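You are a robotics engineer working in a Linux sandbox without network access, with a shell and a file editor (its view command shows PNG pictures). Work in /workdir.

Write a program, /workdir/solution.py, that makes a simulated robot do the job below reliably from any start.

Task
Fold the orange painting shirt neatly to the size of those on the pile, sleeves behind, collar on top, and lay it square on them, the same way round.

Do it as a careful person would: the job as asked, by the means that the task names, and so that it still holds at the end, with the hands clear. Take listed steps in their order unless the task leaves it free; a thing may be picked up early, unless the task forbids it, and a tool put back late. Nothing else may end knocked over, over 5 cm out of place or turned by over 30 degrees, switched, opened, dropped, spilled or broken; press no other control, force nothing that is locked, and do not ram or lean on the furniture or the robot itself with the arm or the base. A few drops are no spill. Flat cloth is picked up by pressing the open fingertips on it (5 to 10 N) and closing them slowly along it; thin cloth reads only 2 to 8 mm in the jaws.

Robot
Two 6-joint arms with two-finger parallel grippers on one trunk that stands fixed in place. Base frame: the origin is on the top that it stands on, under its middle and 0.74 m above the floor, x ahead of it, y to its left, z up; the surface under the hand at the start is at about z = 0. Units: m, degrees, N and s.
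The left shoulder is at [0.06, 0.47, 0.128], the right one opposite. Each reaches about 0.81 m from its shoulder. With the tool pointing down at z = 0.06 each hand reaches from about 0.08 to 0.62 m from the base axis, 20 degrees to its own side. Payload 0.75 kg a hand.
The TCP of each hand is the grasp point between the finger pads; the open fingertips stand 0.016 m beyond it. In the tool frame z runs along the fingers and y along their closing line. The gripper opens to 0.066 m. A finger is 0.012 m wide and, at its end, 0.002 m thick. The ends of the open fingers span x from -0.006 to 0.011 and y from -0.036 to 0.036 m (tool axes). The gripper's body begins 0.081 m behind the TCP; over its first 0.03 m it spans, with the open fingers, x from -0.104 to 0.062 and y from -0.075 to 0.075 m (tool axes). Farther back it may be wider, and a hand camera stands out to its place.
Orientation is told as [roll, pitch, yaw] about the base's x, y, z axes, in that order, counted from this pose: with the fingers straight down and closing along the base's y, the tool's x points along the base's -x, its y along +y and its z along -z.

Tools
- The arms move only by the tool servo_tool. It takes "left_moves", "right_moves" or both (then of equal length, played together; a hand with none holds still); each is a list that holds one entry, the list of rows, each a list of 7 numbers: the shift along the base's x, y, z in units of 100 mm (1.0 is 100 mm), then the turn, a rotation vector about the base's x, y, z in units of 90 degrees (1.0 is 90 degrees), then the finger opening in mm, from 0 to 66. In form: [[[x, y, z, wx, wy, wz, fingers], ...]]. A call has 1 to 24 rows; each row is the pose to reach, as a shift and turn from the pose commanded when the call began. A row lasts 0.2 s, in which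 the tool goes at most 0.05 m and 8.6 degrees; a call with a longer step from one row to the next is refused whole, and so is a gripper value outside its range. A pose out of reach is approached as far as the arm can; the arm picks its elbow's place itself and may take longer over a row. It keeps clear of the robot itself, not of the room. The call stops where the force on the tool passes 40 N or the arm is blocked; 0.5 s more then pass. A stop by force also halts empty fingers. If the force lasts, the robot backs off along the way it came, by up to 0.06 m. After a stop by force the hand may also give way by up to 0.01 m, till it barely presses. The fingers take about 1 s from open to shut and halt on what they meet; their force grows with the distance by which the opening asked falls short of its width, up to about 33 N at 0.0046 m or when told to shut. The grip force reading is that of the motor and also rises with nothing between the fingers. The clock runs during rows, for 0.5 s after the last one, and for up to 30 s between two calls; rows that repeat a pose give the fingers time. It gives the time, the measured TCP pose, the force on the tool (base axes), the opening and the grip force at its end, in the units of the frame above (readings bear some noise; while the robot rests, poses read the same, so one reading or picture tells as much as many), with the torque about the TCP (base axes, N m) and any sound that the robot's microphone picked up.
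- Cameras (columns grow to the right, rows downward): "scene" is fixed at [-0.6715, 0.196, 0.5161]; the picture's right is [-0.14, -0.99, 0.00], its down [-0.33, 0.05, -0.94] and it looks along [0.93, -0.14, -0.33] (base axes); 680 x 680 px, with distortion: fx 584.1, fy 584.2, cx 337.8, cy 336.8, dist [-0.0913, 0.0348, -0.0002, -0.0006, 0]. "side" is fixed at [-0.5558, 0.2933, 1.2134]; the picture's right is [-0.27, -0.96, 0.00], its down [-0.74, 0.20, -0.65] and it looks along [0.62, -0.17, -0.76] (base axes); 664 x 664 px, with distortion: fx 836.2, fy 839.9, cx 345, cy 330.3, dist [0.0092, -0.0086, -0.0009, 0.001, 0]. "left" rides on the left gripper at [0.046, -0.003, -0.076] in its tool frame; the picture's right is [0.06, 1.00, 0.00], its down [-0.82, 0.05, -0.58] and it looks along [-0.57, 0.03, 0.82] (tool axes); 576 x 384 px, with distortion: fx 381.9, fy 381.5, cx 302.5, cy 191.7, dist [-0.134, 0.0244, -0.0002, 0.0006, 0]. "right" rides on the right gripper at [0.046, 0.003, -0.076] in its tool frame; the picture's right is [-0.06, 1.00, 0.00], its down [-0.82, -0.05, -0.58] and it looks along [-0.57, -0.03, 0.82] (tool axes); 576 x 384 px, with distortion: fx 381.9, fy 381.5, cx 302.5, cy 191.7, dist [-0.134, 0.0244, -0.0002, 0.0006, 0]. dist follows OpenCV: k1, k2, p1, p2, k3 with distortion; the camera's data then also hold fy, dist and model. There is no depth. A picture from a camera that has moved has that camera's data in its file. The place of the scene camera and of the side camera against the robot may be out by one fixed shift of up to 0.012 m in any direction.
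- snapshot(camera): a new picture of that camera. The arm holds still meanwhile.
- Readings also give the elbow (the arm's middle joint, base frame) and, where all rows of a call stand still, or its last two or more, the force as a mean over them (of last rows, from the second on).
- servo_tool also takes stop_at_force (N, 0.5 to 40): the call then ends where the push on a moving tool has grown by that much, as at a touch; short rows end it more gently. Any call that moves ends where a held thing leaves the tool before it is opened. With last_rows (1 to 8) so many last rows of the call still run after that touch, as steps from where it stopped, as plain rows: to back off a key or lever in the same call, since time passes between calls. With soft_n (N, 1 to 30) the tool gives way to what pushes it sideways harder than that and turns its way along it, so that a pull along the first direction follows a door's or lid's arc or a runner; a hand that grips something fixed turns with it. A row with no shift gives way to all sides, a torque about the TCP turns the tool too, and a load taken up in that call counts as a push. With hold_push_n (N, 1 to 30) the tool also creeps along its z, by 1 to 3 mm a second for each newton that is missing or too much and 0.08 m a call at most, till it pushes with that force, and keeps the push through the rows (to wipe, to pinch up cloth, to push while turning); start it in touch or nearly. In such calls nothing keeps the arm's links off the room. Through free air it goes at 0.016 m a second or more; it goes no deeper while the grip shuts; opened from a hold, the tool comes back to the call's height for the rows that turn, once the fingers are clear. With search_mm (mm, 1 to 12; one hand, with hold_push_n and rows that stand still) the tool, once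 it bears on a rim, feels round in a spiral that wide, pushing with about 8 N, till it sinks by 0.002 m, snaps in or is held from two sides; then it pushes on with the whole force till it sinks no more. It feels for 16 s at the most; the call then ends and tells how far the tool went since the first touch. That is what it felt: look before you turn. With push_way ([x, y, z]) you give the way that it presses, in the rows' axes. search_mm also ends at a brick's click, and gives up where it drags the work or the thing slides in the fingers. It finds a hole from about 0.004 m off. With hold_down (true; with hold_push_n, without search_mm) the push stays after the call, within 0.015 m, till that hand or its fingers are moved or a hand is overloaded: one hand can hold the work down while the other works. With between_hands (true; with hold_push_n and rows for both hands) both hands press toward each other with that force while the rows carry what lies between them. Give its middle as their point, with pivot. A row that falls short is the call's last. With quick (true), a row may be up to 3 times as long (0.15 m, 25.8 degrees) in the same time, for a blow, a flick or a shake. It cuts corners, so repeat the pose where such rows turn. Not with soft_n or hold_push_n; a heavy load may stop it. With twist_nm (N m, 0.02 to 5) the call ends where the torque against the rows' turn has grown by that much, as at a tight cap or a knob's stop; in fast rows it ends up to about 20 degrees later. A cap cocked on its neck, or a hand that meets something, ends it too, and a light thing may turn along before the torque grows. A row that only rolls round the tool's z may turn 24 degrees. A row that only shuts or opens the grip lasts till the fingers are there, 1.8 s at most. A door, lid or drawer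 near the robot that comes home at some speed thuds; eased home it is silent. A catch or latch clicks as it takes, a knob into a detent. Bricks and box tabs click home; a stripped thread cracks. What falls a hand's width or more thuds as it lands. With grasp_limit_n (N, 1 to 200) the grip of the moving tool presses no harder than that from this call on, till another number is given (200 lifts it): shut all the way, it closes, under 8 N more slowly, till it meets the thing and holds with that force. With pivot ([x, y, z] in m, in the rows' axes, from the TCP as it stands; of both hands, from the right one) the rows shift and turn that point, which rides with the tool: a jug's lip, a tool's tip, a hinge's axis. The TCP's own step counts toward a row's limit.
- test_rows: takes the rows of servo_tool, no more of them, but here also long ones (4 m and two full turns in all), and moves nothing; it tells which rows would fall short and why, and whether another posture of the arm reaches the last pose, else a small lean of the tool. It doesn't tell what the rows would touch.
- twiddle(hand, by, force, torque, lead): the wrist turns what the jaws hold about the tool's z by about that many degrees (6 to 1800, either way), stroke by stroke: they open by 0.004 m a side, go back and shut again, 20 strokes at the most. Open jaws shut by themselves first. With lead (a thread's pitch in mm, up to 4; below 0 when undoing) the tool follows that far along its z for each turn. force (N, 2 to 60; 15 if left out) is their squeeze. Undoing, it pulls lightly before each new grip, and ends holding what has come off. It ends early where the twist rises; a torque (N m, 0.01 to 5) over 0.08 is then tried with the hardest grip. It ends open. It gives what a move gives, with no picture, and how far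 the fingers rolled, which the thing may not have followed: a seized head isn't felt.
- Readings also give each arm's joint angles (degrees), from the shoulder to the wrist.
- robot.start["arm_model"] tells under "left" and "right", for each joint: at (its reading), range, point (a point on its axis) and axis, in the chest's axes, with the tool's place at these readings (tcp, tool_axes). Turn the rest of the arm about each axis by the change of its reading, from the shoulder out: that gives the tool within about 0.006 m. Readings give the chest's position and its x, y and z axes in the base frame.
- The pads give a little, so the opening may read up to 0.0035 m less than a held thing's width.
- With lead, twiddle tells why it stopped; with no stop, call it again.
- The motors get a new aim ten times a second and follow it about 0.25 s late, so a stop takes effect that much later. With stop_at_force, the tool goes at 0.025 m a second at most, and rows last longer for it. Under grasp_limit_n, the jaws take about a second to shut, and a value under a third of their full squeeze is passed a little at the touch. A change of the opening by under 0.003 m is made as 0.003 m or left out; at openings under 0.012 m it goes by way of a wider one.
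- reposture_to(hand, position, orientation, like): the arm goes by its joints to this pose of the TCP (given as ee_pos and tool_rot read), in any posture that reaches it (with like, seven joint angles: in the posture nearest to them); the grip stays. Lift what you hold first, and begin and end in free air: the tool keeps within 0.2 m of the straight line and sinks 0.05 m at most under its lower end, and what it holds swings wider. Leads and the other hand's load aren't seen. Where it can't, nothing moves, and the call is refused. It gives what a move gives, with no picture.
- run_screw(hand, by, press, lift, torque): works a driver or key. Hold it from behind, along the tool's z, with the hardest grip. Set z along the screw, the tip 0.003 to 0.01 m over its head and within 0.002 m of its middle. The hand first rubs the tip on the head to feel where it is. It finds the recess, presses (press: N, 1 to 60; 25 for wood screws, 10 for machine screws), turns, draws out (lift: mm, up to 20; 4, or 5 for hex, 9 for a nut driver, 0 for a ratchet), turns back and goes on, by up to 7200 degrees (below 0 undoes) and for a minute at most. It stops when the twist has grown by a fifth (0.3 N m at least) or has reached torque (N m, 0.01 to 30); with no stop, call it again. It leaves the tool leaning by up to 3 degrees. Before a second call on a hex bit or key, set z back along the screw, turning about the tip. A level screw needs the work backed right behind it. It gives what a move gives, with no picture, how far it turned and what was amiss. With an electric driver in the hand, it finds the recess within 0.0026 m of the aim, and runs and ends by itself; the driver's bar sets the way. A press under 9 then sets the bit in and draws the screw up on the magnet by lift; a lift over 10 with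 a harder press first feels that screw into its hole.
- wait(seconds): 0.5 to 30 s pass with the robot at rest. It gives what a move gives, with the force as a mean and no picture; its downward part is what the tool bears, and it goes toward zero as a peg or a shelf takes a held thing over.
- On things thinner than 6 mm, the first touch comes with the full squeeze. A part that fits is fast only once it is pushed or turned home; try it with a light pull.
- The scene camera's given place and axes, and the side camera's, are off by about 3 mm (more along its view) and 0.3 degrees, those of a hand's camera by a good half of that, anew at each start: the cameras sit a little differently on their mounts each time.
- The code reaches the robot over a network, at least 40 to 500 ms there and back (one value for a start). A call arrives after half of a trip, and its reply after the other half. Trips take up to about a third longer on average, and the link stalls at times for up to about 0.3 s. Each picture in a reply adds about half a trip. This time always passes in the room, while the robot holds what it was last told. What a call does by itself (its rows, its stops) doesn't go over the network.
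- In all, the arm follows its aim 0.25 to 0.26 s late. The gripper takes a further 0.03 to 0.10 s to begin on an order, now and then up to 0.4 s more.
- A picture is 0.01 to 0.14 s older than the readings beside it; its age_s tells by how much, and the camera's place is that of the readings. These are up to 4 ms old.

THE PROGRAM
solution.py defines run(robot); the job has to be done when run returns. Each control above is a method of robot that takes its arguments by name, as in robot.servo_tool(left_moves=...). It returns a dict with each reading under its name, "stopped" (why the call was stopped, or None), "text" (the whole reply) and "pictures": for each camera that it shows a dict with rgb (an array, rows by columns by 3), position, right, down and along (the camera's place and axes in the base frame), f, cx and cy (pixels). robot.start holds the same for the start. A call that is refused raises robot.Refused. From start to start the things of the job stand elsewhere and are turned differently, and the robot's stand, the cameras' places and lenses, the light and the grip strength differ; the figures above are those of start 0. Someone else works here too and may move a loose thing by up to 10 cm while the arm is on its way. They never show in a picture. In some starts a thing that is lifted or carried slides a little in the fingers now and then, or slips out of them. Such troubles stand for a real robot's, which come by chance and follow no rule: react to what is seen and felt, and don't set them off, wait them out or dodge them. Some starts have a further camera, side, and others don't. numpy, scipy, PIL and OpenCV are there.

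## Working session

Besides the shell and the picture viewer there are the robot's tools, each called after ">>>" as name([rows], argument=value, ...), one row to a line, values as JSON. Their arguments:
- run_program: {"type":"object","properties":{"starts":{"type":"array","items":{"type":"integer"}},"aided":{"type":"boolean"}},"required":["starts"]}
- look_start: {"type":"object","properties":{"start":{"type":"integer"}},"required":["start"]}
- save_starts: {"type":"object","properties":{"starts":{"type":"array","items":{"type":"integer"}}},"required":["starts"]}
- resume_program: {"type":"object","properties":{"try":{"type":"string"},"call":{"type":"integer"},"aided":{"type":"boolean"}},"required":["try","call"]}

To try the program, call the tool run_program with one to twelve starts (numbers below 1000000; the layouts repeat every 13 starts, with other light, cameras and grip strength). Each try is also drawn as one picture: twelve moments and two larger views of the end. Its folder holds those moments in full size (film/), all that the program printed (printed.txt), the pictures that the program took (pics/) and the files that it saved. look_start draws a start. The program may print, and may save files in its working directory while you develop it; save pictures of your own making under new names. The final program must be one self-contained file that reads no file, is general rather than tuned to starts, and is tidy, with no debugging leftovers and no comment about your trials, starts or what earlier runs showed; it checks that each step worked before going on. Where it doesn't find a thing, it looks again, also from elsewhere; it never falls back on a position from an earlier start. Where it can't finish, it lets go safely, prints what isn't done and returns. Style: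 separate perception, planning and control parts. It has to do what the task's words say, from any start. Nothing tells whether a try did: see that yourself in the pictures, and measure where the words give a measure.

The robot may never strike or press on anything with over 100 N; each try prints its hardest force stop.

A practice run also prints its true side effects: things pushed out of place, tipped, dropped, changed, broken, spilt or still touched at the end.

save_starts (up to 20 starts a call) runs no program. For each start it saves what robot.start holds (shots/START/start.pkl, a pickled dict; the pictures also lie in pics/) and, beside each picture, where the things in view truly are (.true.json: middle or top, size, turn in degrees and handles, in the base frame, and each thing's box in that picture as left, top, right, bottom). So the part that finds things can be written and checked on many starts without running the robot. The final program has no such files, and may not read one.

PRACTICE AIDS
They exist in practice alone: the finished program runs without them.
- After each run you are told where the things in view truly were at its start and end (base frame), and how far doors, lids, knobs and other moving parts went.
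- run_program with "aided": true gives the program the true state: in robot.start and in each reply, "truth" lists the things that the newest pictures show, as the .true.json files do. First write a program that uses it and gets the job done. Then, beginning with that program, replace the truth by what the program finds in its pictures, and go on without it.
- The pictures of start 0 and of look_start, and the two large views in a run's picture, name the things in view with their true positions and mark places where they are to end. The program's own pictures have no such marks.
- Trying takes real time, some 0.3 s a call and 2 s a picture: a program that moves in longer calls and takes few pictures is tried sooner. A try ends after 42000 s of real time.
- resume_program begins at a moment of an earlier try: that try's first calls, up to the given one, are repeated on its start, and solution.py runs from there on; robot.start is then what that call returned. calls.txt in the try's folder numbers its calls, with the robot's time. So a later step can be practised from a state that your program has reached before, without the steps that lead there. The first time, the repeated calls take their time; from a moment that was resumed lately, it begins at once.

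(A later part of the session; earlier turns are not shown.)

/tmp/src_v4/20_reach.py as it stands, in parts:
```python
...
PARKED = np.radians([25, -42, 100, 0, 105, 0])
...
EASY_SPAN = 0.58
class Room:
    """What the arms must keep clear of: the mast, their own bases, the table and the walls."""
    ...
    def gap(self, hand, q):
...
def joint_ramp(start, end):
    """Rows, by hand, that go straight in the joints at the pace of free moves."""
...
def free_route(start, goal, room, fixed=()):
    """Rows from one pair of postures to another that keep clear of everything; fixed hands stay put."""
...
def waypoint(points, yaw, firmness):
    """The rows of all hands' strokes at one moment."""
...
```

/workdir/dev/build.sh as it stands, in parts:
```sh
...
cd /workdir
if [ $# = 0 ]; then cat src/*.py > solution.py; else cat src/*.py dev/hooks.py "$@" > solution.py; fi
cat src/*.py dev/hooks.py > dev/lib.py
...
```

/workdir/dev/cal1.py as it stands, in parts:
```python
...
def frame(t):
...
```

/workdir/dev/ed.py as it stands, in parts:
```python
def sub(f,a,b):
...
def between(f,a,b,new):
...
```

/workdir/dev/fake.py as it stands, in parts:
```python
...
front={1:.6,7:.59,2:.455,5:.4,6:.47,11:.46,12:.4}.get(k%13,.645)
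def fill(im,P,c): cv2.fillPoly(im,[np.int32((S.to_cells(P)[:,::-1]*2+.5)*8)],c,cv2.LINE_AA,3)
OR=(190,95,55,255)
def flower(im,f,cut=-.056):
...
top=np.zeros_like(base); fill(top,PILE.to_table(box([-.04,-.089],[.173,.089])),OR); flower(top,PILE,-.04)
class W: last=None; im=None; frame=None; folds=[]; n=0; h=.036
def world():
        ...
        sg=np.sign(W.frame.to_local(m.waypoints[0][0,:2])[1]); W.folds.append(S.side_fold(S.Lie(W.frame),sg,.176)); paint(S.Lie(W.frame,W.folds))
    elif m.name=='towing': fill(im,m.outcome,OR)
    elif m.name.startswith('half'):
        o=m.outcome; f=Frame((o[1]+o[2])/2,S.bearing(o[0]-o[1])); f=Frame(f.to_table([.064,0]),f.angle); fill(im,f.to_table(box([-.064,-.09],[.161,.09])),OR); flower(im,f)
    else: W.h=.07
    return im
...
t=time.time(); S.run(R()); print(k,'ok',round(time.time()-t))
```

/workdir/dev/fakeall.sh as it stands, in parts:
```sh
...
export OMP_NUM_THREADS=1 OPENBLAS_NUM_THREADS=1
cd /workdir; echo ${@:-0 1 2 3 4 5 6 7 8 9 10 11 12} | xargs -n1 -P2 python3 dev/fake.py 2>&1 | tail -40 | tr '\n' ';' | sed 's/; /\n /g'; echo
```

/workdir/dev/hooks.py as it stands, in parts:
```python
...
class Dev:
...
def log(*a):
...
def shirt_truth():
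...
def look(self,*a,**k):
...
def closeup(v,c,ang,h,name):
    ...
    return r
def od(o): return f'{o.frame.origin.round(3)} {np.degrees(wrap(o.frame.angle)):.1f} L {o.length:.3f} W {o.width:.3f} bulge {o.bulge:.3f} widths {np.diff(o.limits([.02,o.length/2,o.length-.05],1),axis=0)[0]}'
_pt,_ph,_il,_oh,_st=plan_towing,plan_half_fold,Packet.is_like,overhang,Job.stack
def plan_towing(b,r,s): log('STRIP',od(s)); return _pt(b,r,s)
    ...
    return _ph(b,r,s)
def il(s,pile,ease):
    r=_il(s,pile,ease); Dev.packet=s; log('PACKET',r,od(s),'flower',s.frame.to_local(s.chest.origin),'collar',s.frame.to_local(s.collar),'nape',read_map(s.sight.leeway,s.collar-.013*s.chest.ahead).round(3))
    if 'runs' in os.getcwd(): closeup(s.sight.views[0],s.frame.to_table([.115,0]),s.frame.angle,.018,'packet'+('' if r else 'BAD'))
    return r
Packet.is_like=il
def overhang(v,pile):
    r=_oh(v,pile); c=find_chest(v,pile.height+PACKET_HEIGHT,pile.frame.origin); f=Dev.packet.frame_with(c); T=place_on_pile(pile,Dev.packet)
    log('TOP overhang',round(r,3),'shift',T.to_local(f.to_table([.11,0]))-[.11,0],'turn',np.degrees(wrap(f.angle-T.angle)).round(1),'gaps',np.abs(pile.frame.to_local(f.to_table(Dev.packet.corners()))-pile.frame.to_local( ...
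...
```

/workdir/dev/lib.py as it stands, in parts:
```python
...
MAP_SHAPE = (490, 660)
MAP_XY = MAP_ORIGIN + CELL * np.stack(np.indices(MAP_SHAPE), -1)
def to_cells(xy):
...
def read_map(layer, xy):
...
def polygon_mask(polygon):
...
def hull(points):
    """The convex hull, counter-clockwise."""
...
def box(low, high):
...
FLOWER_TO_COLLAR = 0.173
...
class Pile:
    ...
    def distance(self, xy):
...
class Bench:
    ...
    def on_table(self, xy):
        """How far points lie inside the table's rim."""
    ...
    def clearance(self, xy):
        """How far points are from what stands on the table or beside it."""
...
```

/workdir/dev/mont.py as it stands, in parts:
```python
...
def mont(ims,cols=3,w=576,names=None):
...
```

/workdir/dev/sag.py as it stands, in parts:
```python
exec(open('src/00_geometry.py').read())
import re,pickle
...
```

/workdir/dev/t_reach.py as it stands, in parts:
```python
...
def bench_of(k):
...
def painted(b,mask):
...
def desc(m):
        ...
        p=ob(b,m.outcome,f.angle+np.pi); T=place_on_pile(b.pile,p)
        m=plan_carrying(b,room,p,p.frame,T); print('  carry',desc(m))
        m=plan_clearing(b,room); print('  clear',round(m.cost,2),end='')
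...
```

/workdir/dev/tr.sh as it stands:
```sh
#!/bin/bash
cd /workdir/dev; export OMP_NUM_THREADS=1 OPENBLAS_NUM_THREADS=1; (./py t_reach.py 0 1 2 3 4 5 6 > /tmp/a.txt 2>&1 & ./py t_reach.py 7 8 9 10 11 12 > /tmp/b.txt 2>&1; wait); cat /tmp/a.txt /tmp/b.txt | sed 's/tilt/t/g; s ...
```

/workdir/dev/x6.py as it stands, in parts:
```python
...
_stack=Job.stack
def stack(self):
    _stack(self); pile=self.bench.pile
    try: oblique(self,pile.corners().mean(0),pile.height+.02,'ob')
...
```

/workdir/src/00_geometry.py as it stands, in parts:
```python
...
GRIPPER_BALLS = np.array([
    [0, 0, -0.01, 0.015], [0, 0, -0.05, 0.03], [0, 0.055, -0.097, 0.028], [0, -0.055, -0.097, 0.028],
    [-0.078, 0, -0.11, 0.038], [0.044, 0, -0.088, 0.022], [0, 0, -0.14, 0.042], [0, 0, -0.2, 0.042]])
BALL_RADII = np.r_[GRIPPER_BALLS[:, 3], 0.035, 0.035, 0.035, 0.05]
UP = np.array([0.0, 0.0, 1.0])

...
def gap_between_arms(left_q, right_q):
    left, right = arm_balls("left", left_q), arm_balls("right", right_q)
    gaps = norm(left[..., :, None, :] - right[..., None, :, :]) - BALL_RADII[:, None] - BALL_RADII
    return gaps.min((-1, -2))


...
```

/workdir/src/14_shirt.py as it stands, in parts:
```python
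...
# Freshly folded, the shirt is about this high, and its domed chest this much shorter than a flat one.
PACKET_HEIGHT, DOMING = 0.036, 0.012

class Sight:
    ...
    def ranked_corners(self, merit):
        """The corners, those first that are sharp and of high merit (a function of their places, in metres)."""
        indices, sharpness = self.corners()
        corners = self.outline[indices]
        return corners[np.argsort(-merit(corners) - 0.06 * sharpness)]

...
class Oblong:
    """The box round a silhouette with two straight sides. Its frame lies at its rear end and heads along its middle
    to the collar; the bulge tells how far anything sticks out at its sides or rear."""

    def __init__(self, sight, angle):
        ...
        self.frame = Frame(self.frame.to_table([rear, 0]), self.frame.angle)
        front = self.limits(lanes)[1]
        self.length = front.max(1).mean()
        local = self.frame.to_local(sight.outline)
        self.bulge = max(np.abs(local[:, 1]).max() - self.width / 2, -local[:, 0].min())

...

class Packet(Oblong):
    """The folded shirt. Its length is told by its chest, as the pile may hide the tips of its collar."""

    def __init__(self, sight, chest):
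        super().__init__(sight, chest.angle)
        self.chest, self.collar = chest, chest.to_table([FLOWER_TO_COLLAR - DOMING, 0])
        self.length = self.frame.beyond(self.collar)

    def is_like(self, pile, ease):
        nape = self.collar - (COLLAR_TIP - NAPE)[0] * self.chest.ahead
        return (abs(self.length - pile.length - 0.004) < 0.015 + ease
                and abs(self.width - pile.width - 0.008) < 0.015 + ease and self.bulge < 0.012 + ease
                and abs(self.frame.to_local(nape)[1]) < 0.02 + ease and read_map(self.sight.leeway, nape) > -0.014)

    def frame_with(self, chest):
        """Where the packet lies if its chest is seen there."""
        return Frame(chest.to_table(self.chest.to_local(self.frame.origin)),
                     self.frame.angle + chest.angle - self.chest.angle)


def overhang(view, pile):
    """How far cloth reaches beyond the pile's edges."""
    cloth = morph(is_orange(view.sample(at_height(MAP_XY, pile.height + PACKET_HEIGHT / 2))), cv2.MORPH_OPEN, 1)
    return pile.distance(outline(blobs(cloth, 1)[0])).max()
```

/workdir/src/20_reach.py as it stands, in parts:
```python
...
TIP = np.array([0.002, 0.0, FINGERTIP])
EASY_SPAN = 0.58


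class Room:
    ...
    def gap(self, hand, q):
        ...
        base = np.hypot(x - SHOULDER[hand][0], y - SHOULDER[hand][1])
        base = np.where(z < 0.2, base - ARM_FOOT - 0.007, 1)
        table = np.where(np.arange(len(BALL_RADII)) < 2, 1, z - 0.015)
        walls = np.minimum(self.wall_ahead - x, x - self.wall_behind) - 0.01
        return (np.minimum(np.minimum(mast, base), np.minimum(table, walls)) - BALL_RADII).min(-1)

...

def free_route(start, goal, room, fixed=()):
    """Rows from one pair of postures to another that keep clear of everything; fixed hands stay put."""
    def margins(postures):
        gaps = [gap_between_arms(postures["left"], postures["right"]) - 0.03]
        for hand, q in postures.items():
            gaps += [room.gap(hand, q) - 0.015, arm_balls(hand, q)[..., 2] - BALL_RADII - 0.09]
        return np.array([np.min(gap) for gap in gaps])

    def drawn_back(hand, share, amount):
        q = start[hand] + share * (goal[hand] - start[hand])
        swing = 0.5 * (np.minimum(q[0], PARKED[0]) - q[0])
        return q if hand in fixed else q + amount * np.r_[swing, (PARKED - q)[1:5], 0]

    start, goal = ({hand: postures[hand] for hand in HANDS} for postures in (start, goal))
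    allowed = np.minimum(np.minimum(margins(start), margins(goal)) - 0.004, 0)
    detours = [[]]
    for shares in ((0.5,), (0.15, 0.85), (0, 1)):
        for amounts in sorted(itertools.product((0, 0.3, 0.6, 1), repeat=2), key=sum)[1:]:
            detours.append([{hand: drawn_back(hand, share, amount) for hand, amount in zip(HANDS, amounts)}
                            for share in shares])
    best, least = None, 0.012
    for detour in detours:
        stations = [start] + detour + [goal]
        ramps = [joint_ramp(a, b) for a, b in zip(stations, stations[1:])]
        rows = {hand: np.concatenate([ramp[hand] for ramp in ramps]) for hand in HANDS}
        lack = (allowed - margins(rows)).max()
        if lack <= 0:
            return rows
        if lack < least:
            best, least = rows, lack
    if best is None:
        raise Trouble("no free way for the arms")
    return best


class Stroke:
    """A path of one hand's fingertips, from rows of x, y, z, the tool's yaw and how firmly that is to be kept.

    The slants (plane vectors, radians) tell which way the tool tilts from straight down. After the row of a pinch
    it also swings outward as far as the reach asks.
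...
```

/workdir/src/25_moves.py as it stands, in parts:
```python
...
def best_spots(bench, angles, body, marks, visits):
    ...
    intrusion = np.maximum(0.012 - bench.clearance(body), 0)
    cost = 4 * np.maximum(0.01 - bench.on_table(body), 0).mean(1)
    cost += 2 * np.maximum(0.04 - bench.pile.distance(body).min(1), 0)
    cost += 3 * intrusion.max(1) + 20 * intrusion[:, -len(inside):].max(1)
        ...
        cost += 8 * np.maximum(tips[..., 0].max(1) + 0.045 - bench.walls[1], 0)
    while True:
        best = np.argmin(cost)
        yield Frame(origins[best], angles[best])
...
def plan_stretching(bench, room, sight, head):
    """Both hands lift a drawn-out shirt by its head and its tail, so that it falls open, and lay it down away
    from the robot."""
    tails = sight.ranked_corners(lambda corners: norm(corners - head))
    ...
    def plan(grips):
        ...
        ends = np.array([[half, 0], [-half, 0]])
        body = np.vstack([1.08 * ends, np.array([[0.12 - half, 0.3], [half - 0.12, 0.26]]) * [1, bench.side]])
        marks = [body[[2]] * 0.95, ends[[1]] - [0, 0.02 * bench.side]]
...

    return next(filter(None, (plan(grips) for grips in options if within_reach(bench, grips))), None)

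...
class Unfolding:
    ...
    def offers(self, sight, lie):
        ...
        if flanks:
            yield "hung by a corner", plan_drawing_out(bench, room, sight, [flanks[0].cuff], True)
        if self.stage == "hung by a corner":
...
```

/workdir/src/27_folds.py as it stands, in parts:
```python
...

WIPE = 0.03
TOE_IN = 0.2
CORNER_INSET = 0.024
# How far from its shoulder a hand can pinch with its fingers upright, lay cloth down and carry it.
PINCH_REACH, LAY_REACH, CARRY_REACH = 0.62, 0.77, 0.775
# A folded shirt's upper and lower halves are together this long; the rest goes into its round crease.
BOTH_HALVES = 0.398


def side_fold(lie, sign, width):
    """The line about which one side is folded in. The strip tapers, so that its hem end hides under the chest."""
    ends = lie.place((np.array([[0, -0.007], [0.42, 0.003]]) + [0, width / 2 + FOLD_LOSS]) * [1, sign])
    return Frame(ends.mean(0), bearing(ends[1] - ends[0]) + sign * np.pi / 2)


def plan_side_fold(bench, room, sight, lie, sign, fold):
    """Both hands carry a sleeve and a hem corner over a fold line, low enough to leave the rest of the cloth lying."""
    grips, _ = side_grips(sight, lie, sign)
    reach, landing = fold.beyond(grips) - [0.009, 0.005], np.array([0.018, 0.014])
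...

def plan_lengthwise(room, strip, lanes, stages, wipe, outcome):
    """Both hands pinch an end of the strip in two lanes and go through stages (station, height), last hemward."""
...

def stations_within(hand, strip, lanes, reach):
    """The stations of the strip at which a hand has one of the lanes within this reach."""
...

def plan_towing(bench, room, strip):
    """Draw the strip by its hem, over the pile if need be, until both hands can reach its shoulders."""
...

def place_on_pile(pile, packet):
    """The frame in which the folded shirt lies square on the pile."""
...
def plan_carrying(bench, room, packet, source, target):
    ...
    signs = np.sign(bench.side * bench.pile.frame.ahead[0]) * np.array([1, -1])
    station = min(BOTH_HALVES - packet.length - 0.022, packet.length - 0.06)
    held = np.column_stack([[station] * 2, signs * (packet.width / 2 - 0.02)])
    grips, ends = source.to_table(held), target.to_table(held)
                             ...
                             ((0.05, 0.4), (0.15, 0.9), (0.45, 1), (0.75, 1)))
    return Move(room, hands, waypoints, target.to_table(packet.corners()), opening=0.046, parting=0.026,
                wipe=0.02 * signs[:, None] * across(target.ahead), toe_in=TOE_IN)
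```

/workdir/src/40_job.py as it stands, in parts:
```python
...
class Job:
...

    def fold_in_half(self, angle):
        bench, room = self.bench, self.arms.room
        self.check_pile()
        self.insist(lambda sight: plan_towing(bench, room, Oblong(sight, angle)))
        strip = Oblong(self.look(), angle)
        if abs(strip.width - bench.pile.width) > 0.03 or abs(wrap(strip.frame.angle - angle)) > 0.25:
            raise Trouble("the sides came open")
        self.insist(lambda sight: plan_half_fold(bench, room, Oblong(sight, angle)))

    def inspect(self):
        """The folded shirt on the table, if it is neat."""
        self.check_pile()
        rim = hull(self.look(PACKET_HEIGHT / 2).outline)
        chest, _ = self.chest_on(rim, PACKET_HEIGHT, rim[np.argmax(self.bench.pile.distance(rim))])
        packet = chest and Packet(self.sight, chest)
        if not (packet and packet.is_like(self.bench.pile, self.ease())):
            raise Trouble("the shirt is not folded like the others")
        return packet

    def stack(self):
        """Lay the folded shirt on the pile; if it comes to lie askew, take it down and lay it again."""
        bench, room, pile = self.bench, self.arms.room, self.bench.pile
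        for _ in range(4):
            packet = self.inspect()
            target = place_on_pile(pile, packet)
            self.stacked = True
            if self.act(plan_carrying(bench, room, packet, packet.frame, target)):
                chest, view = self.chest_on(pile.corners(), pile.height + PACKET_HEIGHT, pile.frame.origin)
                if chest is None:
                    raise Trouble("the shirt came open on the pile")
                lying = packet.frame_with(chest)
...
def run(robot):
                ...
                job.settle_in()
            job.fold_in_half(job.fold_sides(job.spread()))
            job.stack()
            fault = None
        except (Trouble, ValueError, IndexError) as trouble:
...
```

View /workdir/v/a.png

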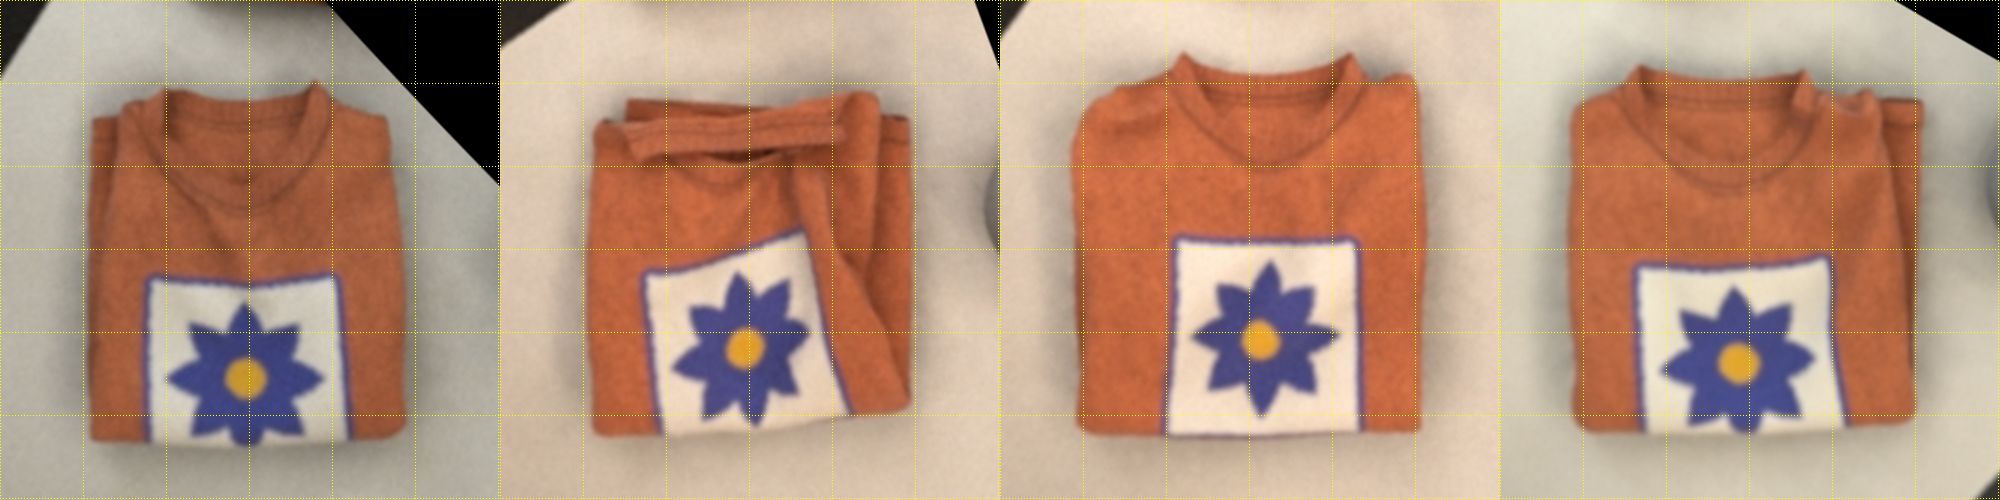

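```bash
cd /workdir && cp -r src /tmp/src_v5 && cat > /tmp/e.py <<'EOF'
from ed import *
# --- geometry / reach
sub('src/00_geometry.py','[0, 0.055, -0.097, 0.028], [0, -0.055, -0.097, 0.028]','[0, 0.05, -0.097, 0.028], [0, -0.05, -0.097, 0.028]')
sub('src/00_geometry.py','''UP = np.array''','''OPEN_HAND_RADII = np.r_[0.042, 0.055, BALL_RADII[2:]]
UP = np.array''')
sub('src/00_geometry.py','- BALL_RADII[:, None] - BALL_RADII\n','- OPEN_HAND_RADII[:, None] - OPEN_HAND_RADII\n')
sub('src/20_reach.py','''        base = np.where(z < 0.2, base - ARM_FOOT - 0.007, 1)
        table = np.where(np.arange(len(BALL_RADII)) < 2, 1, z - 0.015)
''','''        fingers = np.arange(len(BALL_RADII)) < 2
        base = np.where(z < 0.2, base - np.where(fingers, NEAREST_REACH - BALL_RADII, ARM_FOOT + 0.007), 1)
        table = np.where(fingers, 1, z - 0.015)
''')
sub('src/20_reach.py','EASY_SPAN = 0.58\n','NEAREST_REACH, EASY_SPAN = 0.168, 0.58\n')
between('src/20_reach.py','def free_route','class Stroke','''def free_route(start, goal, room, fixed=()):
    """Rows from one pair of postures to another that keep clear of everything; fixed hands stay put."""
    def margins(postures):
        gaps = [gap_between_arms(postures["left"], postures["right"]) - 0.04]
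        for hand, q in postures.items():
            gaps += [room.gap(hand, q) - 0.015, arm_balls(hand, q)[..., 2] - BALL_RADII - 0.09]
        return np.array([np.min(gap) for gap in gaps])

    def drawn_back(hand, share, amount, swinging):
        q = start[hand] + share * (goal[hand] - start[hand])
        swing = swinging * (np.minimum(q[0], PARKED[0]) - q[0])
        return q if hand in fixed else q + amount * np.r_[swing, (PARKED - q)[1:5], 0]

    def detours():
        yield []
        for shares in ([(0.5, 0.5)], [(1, 0)], [(0, 1)], [(0.15, 0.15), (0.85, 0.85)], [(0, 0), (1, 1)]):
            for amounts in sorted(itertools.product((0, 0.3, 0.6, 1), repeat=2), key=sum):
                for swinging in (0.5, 0):
                    yield [{hand: drawn_back(hand, share[i], amounts[i], swinging) for i, hand in enumerate(HANDS)}
                           for share in shares]

    start, goal = ({hand: postures[hand] for hand in HANDS} for postures in (start, goal))
    allowed = np.minimum(np.minimum(margins(start), margins(goal)) - 0.004, 0)
    best, least = None, 0.012
    for detour in detours():
        legs = list(zip([start] + detour, detour + [goal]))
        way = {hand: np.concatenate([np.linspace(a[hand], b[hand], 40) for a, b in legs]) for hand in HANDS}
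        lack = (allowed - margins(way)).max()
        if lack < least:
            best, least = legs, lack
        if lack <= 0:
            break
    if best is None:
        raise Trouble("no free way for the arms")
    ramps = [joint_ramp(*leg) for leg in best]
    return {hand: np.concatenate([ramp[hand] for ramp in ramps]) for hand in HANDS}


''')
# --- spots and unfolding
sub('src/25_moves.py','''    cost = 4 * np.maximum(0.01 - bench.on_table(body), 0).mean(1)
''','''    cost = 4 * np.maximum(0.01 - bench.on_table(body), 0).mean(1) + 0.3 * np.maximum(0.1 - norm(body).min(1), 0)
    cost[(bench.on_table(body) < 0).mean(1) > 0.15] = np.inf
''')
sub('src/25_moves.py','''    while True:
        best = np.argmin(cost)''','''    while np.isfinite(cost.min()):
        best = np.argmin(cost)''')
sub('src/25_moves.py','''so that it falls open, and lay it down away
    from the robot."""''','''so that it falls open, and lay it down: away
    from the robot where the table is deep enough for that, else toward it."""''')
between('src/25_moves.py','        body = np.vstack([1.08 * ends','    return next(filter','''        sense = -1 if bench.front > 0.52 else 1
        way = np.array([0, sense * bench.side])
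        body = np.vstack([1.08 * ends, [0.12 - half, 0] - 0.3 * way, [half - 0.12, 0] - 0.24 * way])
        marks = [body[[2]] * 0.95, ends[[1]] - 0.02 * way]
        return plan_two_handed_lay(bench, room, grips, ends, body, way,
                                   bench.side * np.radians(90 + sense * np.arange(-7.5, 31, 7.5)), marks)

''')
sub('src/25_moves.py','[flanks[0].cuff], True)','[flanks[0].hem], True)')
sub('src/14_shirt.py','''        """The corners, those first that are sharp and of high merit (a function of their places, in metres)."""''','''        """The corners, those first that are sharp, clear of the pile and of high merit (a function of their places)."""''')
sub('src/14_shirt.py','np.argsort(-merit(corners) - 0.06 * sharpness)]','np.argsort(2 * (self.bench.pile.distance(corners) < 0.035) - merit(corners) - 0.06 * sharpness)]')
# --- packet
sub('src/14_shirt.py','PACKET_HEIGHT, DOMING = 0.036, 0.012','PACKET_HEIGHT, DOMING = 0.036, 0.003')
sub('src/14_shirt.py','''        front = self.limits(lanes)[1]
        self.length = front.max(1).mean()
''','''        front = self.limits(lanes)[1]
        self.tips = np.column_stack([front.max(1), lanes[[0, 1], front.argmax(1)]])
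        self.length, self.collar_lane = self.tips.mean(0)
''')
sub('src/14_shirt.py','''to the collar; the bulge tells how far anything sticks out at its sides or rear."""''','''to the tips of the collar; the bulge tells how far anything sticks out at its sides or rear."""''')
between('src/14_shirt.py','class Packet','    def frame_with','''class Packet(Oblong):
    """The folded shirt, made from a strip that had its collar in a certain lane.

    The skew tells how far its upper half lies to the left of the lower one, the stray how far its collar ends from
    where the chest says it should. Where the pile hides the collar's tips, the chest stands in for them.
    """

    def __init__(self, sight, chest, strip_lane):
        super().__init__(sight, chest.angle)
        self.chest = chest
        neckline = np.vstack([COLLAR_TIP * [[1, 1], [1, -1]], NAPE])
        neckline = chest.to_table(neckline - [COLLAR_TIP[0] - FLOWER_TO_COLLAR + DOMING, 0])
        self.collar_free = sight.bench.pile.distance(neckline).min() > 0.022
        expected = self.frame.to_local(neckline[:2])
        if not self.collar_free:
            self.tips, (self.length, self.collar_lane) = expected, expected.mean(0)
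        self.stray = max(np.abs(self.tips - expected)[:, 0].max(), -read_map(sight.leeway, neckline[2]))
        self.skew = 2 * (self.collar_lane + strip_lane)

    def excess(self, pile):
        """By how much it is too long."""
        return self.length - pile.length - 0.004

    def is_sound(self, pile, ease):
        """Whether it is neat, apart from how its halves lie on each other."""
        return (abs(self.width - pile.width - 0.012 - abs(self.skew) / 4) < 0.017 + ease and self.bulge < 0.012 + ease
                and abs(self.collar_lane - self.skew / 2) < 0.018 + ease and self.stray < 0.017 + ease)

    def is_square(self, pile, ease):
        return abs(self.excess(pile)) < 0.014 + ease and abs(self.skew) < 0.016 + 2 * ease

''')
# --- folds
between('src/27_folds.py','WIPE = 0.03','def plan_side_fold','''WIPE = 0.03
TOE_IN = 0.2
CORNER_INSET = 0.024
# How far from its shoulder a hand can pinch with its fingers upright, lay cloth down and carry it.
PINCH_REACH, LAY_REACH, CARRY_REACH = 0.62, 0.77, 0.775
# A folded shirt's upper and lower halves are together this long; the rest goes into its round crease.
BOTH_HALVES = 0.403
# The way of the collar over the lower half: how far before its end, and how high.
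FOLDING_ARC = ((0.2, 0.135), (0.09, 0.12), (0, 0.02))


def side_fold(lie, sign, width):
    """The line about which one side is folded in. The strip tapers, so that its hem end hides under the chest."""
    ends = lie.place((np.array([[0, -0.01], [0.42, -0.004]]) + [0, width / 2 + FOLD_LOSS]) * [1, sign])
    return Frame(ends.mean(0), bearing(ends[1] - ends[0]) + sign * np.pi / 2)


''')
between('src/27_folds.py','def plan_lengthwise','def stations_within','''def plan_lengthwise(room, frame, stages, wipe, outcome):
    """Both hands pinch an end of the cloth side by side and go through stages: their two places in the frame, a shift
    along it and a height."""
    firmness = np.r_[3, np.ones(len(stages) - 2), 3]
    waypoints = [waypoint(at_height(frame.to_table(places + [shift, 0]), height), frame.angle + np.pi / 2, firm)
                 for (places, shift, height), firm in zip(stages, firmness)]
    toe_in = TOE_IN + 3 * max(0.13 - np.ptp(stages[0][0][:, 1]), 0)
    return cheapest(lambda *hands: Move(room, hands, waypoints, frame.to_table(outcome), wipe=wipe * frame.ahead,
                                        toe_in=toe_in), itertools.permutations(HANDS))


''')
between('src/27_folds.py','def plan_towing','def place_on_pile','''def collar_grips(oblong):
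    return np.column_stack([oblong.tips[:, 0] - 0.018, oblong.collar_lane + np.array([0.056, -0.056])])


def plan_towing(bench, room, strip):
    """Draw the strip by its hem, over the pile if need be, until both hands can reach its collar."""
    lanes = strip.lanes(0.02, CORNER_INSET)
    grips = np.column_stack([strip.limits(lanes)[0] + BITE / 2, lanes])
    tow = np.clip(strip.length - 0.008 - stations_within(bench.stacker, strip, lanes, PINCH_REACH).max(),
                  0.05, -stations_within(bench.folder, strip, lanes, LAY_REACH).min())
    landing = bench.pile.height + 0.026 if bench.pile.distance(strip.places(-tow, lanes)).min() < 0.06 else LOW
    stages = [(grips, 0, 0), (grips, 0.016, 0.08), (grips, 0.036 - tow, 0.09), (grips, 0.006 - tow, landing)]
    return plan_lengthwise(room, strip.frame, stages, -0.02, strip.corners() - [tow, 0])


def plan_half_fold(bench, room, strip):
    """Draw the strip off the pile by its collar, then fold that over its hem, which brings the chest on top."""
    grips = collar_grips(strip)
    abreast, lanes = grips - [grips[:, 0].mean(), 0], grips[:, 1]
    stations = np.arange(-0.1, strip.length, 0.002)
    crowded = bench.pile.distance(strip.places(stations[:, None], np.linspace(-0.07, 0.07, 5))).min(1) < 0.03
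    clear = stations[crowded].max(initial=stations[0]) + 0.03

    def plan(reach):
        travel, farthest = 2 * bench.pile.length - 0.057, stations_within(bench.stacker, strip, lanes, reach).max()
        # Lifting the collar higher draws the strip on as well, where the reach runs out.
        gain = np.clip(clear + travel - farthest, 0, 0.045)
        turn_back, height = min(clear + travel - gain, farthest), 0.12 + 1.4 * gain
        end = turn_back + gain - travel
        stages = [(grips, 0, 0), (grips, 0.044, 0.06), *[(abreast, turn_back, height)] * 2,
                  *[(abreast * [-1, 1], end + before, rise) for before, rise in FOLDING_ARC]]
        outcome = box([end - 0.02, -strip.width / 2], [end + 0.21, strip.width / 2])
        return plan_lengthwise(room, strip.frame, stages, -WIPE, outcome)

    return first_possible(plan, zip(CARRY_REACH - np.arange(0, 0.08, 0.02)), 4)


def plan_refolding(bench, room, packet):
    """Peel the upper half of the folded shirt back by its collar and lay it down again, true and to length."""
    grips = collar_grips(packet)
    room_ahead = bench.pile.distance(packet.frame.to_table(packet.tips)).min() - 0.005
    ends = Frame([min(-2 * packet.excess(bench.pile), room_ahead), 0], -packet.skew / packet.length).to_table(grips)
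    stages = [(grips, 0, 0), *[(grips, -before, rise) for before, rise in FOLDING_ARC[1::-1]],
              *[(ends, -before, rise) for before, rise in FOLDING_ARC]]
    return plan_lengthwise(room, packet.frame, stages, WIPE, packet.corners())


''')
sub('src/27_folds.py','packet.length - 0.022, packet','packet.length - 0.025, packet')
sub('src/27_folds.py','signs * (packet.width / 2 - 0.02)]','signs * (packet.width / 2 - 0.022)]')
sub('src/27_folds.py','opening=0.046','opening=0.05')
# --- job
between('src/40_job.py','    def fold_in_half','    def stack','''    def fold_in_half(self, angle):
        """Fold the collar end of the strip over its hem; gives the lane that the collar had in the strip."""
        bench, room = self.bench, self.arms.room
        self.check_pile()
        self.insist(lambda sight: plan_towing(bench, room, Oblong(sight, angle)))
        strip = Oblong(self.look(), angle)
        if abs(strip.width - bench.pile.width) > 0.03 or abs(wrap(strip.frame.angle - angle)) > 0.25:
            raise Trouble("the sides came open")
        self.insist(lambda sight: plan_half_fold(bench, room, Oblong(sight, angle)))
        return strip.collar_lane

    def square_up(self, strip_lane):
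        """Inspect the folded shirt on the table and set its upper half right if need be; gives the packet."""
        pile = self.bench.pile
        for attempt in range(3):
            self.check_pile()
            rim = hull(self.look(PACKET_HEIGHT / 2).outline)
            chest, _ = self.chest_on(rim, PACKET_HEIGHT, rim[np.argmax(pile.distance(rim))])
            packet = chest and Packet(self.sight, chest, strip_lane)
            if not (packet and packet.is_sound(pile, self.ease())):
                break
            last = attempt == 2 or not packet.collar_free
            if packet.is_square(pile, self.ease() + 0.003 * last):
                return packet
            if last:
                break
            self.act(plan_refolding(self.bench, self.arms.room, packet))
        raise Trouble("the shirt is not folded like the others")

''')
sub('src/40_job.py','def stack(self):','def stack(self, strip_lane):')
sub('src/40_job.py','packet = self.inspect()','packet = self.square_up(strip_lane)')
sub('src/40_job.py','''            job.fold_in_half(job.fold_sides(job.spread()))
            job.stack()
''','''            job.stack(job.fold_in_half(job.fold_sides(job.spread())))
''')
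# --- dev
sub('dev/hooks.py',"_pt,_ph,_il,_oh,_st=plan_towing,plan_half_fold,Packet.is_like,overhang,Job.stack","_pt,_ph,_il,_oh,_st=plan_towing,plan_half_fold,Packet.is_sound,overhang,Job.stack")
sub('dev/hooks.py',"bulge {o.bulge:.3f} widths","bulge {o.bulge:.3f} tips {o.tips.ravel()} widths")
between('dev/hooks.py',"def il(","def overhang",'''def il(s,pile,ease):
    r=_il(s,pile,ease); Dev.packet=s; t=shirt_truth()
    log('PACKET',r,s.is_square(pile,ease),od(s),'flower',s.frame.to_local(s.chest.origin),'ang',np.degrees(wrap(s.chest.angle-s.frame.angle)).round(1),f'skew {s.skew:.3f} stray {s.stray:.3f} gap {pile.distance(s.frame.to_table(s.tips)).min():.3f}',t and s.frame.to_local(np.array(t['own_corners'])[:2,:2]).ravel())
    if 'runs' in os.getcwd(): closeup(s.sight.views[0],s.frame.to_table([.115,0]),s.frame.angle,.018,('packet' if r else 'BAD')+f'{s.length*1e3:.0f}s{s.skew*1e3:.0f}')
    return r
Packet.is_sound=il
''')
sub('dev/x6.py','''def stack(self):
    _stack(self);''','''def stack(self,*a):
    _stack(self,*a);''')
sub('dev/fake.py',"elif m.name=='towing': fill(im,m.outcome,OR)","""elif m.name=='towing':
        sh=(m.waypoints[-1]-m.waypoints[0])[0,:2]; im[cv2.resize((S.Lie(W.frame,W.folds).depth(S.MAP_XY-sh)>0).astype(np.uint8),None,fx=2,fy=2)>0]=OR""")
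between('dev/fake.py',"    elif m.name.startswith('half'):","    else: W.h",'''    elif m.name[:4] in('half','refo'):
        if m.name[0]=='h': o=m.outcome; W.f=Frame((o[1]+o[2])/2,S.bearing(o[0]-o[1]))
        d=.056 if m.name[0]=='r' else .04; f=Frame(W.f.to_table([.056,0]),W.f.angle); fill(im,f.to_table([[-d,-.094],[.14,-.094],[.17,-.052],[.157,0],[.17,.052],[.14,.094],[-d,.094]]),OR); flower(im,f,-d)
''')
sub('dev/t_reach.py',"        m=plan_carrying(b,room,p,p.frame,T)","""        p.tips=np.array([[.23,.05],[.23,-.05]]); p.collar_lane=0; p.skew=.02; p.excess=lambda pile:0; p.width=.188
        try: print('  refold',desc(plan_refolding(b,room,p)))
        except Trouble: print('  refold NO')
        m=plan_carrying(b,room,p,p.frame,T)""")
EOF
dev/py /tmp/e.py; dev/build.sh dev/x6.py; dev/tr.sh | sed 's/  \(fold\|refold\|carry\|clear\)/\n      \1/g'
cat > dev/t_spots.py <<'EOF'
from t_reach import *
ims=[];L=[]
for k in map(int,sys.argv[1:] or range(13)):
    b=bench_of(k); room=Room(*b.walls); S=np.array([1,b.side])
    im=np.full(MAP_SHAPE+(3,),60,np.uint8); im[b.on_table(MAP_XY)>0]=220; im[b.clearance(MAP_XY)<0]=120
    rope=painted(b,polygon_mask(np.array([[.18,0],[.18,.3],[.3,.44],[.33,.25]])*S))
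    for name,col,f in (('in',(255,0,0),lambda:plan_drawing_out(b,room,rope,[np.array([.3,.44])*S],True)),('out',(255,150,0),lambda:plan_drawing_out(b,room,rope,[np.array([.3,.44])*S],False)),('stre',(0,150,0),lambda:plan_stretching(b,room,rope,np.array([.18,0]))),('spre',(0,0,255),lambda:plan_spreading(b,room,np.array([[.35,.2],[.33,-.12]])*S))):
        m=f()
        if m is None: print(k,name,'NONE'); continue
        if m.cost>.3: print(k,name,m.cost)
        cv2.polylines(im,[np.int32(to_cells(m.outcome)[:,::-1])],True,col,2)
        for p in np.array(m.waypoints[4:]).swapaxes(0,1): cv2.polylines(im,[np.int32(to_cells(p[:,:2])[:,::-1])],False,col,1)
    ims.append(im[::-1,::-1].copy()); L.append(str(k))
cv2.imwrite('/workdir/v/a.png',mont(ims,4,480,L))
EOF
cd dev; ./py t_spots.py
```

```text
built
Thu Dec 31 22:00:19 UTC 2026
  
0 lay [ .28 -0.02] 95.0  tow .25 .09 | r .55 t15 .38 t15 | l .51 t15 .74 t55 tw-14
      fold h .18 gap -0.002 .25 | r .63 t36 tw7 .45 t20 | l .41 t15 .58 t14
      refold .22 | l .58 t5 .57 t13 | r .45 t20 .45 t20
      carry 1.02 | l .54 t15 .59 t12 | r .51 t15 .32 t15
      clear .02  back .08 | l .59 t15 .53 t12 | r .32 t11 .50 t11  
1 lay [ .22 -0.1 ] 90.0  tow .19 .07 | r .44 t20 .30 t20 | l .56 t10 .73 t54 tw-13
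      fold h .12 gap .037 .27 | r .61 t26 tw7 .36 t15 | l .41 t20 .62 t23
      refold .22 | r .42 t20 .40 t25 | l .60 t24 .59 t10   the right hand cannot follow the path  
2 lay [0.22 .08] -95.0  tow .20 .07 | r .55 t12 .73 t55 tw12 | l .47 t20 .32 t20
      fold h .12 gap .039 .22 | r .39 t20 .59 t19 | l .61 t21 .39 t14
      refold 1.93 | l .39 t25 .39 t15 | r .59 t2 .59 t27 tw-4
      carry .04 | r .51 t15 .66 t28 | l .51 t11 .20 t12
      clear .02  back .58 | r .66 t40 tw-20 .51 t19 | l .20 t12 .51 t13  
3 lay [ .22 -0.12] 90.0  tow .17 .06 | r .43 t15 .30 t15 | l .58 t15 .74 t55 tw-14
      fold h .12 gap .033 .28 | r .61 t26 tw7 .34 t15 | l .41 t20 .64 t26
      refold .65 | r .40 t20 .38 t20 | l .62 t28 tw-16 .61 t14
      carry 1.04 | l .59 t14 .72 t46 | r .40 t25 tw10 .31 t12
      clear .01   the left hand cannot follow the path  
4 lay [ .22 -0.08] 90.0  tow .21 .13 | r .46 t20 .30 t20 | l .54 t10 .74 t55 tw-14
      fold h .17 gap .039 .31 | r .61 t30 tw10 .43 t30 | l .41 t15 .57 t13
      refold .31 | l .57 t13 .57 t18 | r .43 t30 .43 t26
      carry 1.12 | l .52 t18 .71 t44 tw-9 | r .49 t21 .26 t12
      clear .04  back 2.05 | l .71 t43 .52 t20 tw10 | r .26 t12 .49 t18  
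5 lay [0.22 .06] -95.0  tow .22 .17 | r .53 t7 .73 t55 tw13 | l .48 t25 .32 t20
      fold h .12 gap .030 .23 | r .39 t20 .58 t19 | l .61 t22 .40 t10
      refold 1.80 | l .40 t36 .40 t24 | r .59 t5 .59 t24
      carry 1.31 | r .50 t17 .65 t26 | l .52 t12 .18 t46 tw-49
      clear .03  back 2.32 | r .65 t19 .50 t18 | l .18 t34 .52 t14  
6 lay [0.22 .1 ] -95.0  tow .18 .05 | r .57 t15 .73 t54 tw12 | l .45 t15 .32 t15
      fold h .12 gap .038 .24 | r .38 t20 .61 t21 | l .61 t21 .37 t15
      refold .17 | r .59 t20 .60 t16 | l .43 t20 .45 t20
      carry .12 | r .53 t12 .67 t31 | l .50 t12 .19 t23
      clear .02  back .41 | r .67 t39 tw13 .53 t15 | l .19 t19 .49 t13  
7 lay [ .22 -0.08] 90.0  tow .21 .13 | r .46 t20 .30 t20 | l .54 t10 .74 t55 tw-14
      fold h .14 gap .038 .30 | r .61 t26 tw7 .41 t10 | l .41 t20 .58 t19
      refold 1.69 | r .46 t51 .44 t55 | l .55 t20 .54 t15
      carry 1.32 | l .54 t15 .64 t23 | r .46 t31 tw10 .25 t25
      clear .02  back 2.21 | l .64 t30 tw-17 .54 t17 tw10 | r .24 t12 .46 t28  
8 lay [ .22 -0.12] 90.0  tow .17 .06 | r .43 t15 .30 t15 | l .58 t15 .74 t55 tw-14
      fold h .12 gap .037 .27 | r .61 t26 tw7 .36 t15 | l .41 t20 .63 t24
      refold .31 | r .41 t20 .39 t25 | l .61 t26 tw-7 .60 t12
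      carry 1.12 | l .58 t13 .70 t41 | r .41 t15 .28 t21 tw-10
      clear .02  back 2.90 | l .71 t54 tw-30 .58 t9 | r .28 t21 tw-10 .42 t12  
9 lay [ .22 -0.12] 90.0  tow .17 .06 | r .43 t15 .30 t15 | l .58 t15 .74 t55 tw-14
      fold h .12 gap .036 .28 | r .61 t26 tw7 .36 t15 | l .41 t20 .63 t23
      refold .24 | r .41 t20 .40 t25 | l .60 t24 .59 t11
      carry 1.20 | l .58 t12 .74 t57 tw-17 | r .42 t15 .24 t13
      clear .03  back 2.31 | l .75 t60 tw-20 .58 t9 | r .24 t12 .42 t12  
10 lay [ .22 -0.08] 90.0  tow .21 .13 | r .46 t20 .30 t20 | l .54 t10 .74 t55 tw-14
      fold h .15 gap .036 .32 | r .61 t26 tw7 .41 t10 | l .41 t20 .58 t18
      refold 1.70 | r .46 t51 .45 t55 | l .55 t20 .54 t15
      carry 1.18 | l .53 t15 .65 t27 | r .46 t31 tw10 .28 t20
      clear .01  back 2.14 | l .66 t34 tw10 .53 t17 tw10 | r .27 t12 .46 t30 tw10  
11 lay [0.22 .06] -95.0  tow .22 .17 | r .53 t7 .73 t55 tw13 | l .48 t25 .32 t20
      fold h .17 gap .036 .28 | r .39 t20 .56 t25 | l .61 t21 .43 t6
      refold .12 | l .43 t30 .43 t30 | r .56 t15 .56 t15
      carry .11 | r .47 t29 .61 t16 | l .55 t11 .20 t15
      clear .02  back 2.17 | r .61 t22 .46 t27 | l .20 t15 .55 t12  
12 lay [0.24 .06] -100.0  tow .22 .05 | r .54 t15 .74 t55 tw12 | l .49 t15 .35 t15
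      fold h .12 gap .030 .10 | r .38 t15 .60 t16 | l .61 t25 .39 t15
      refold 1.45 | l .39 t39 .39 t20 | r .60 t2 tw9 .60 t26
      carry .46 | r .52 t11 .61 t16 | l .52 t12 .20 t25
      clear .03  back 2.63 | r .61 t12 .52 t15 | l .20 t23 .52 t14
1 stre 0.3490406506844904
11 stre NONE
12 stre NONE
```

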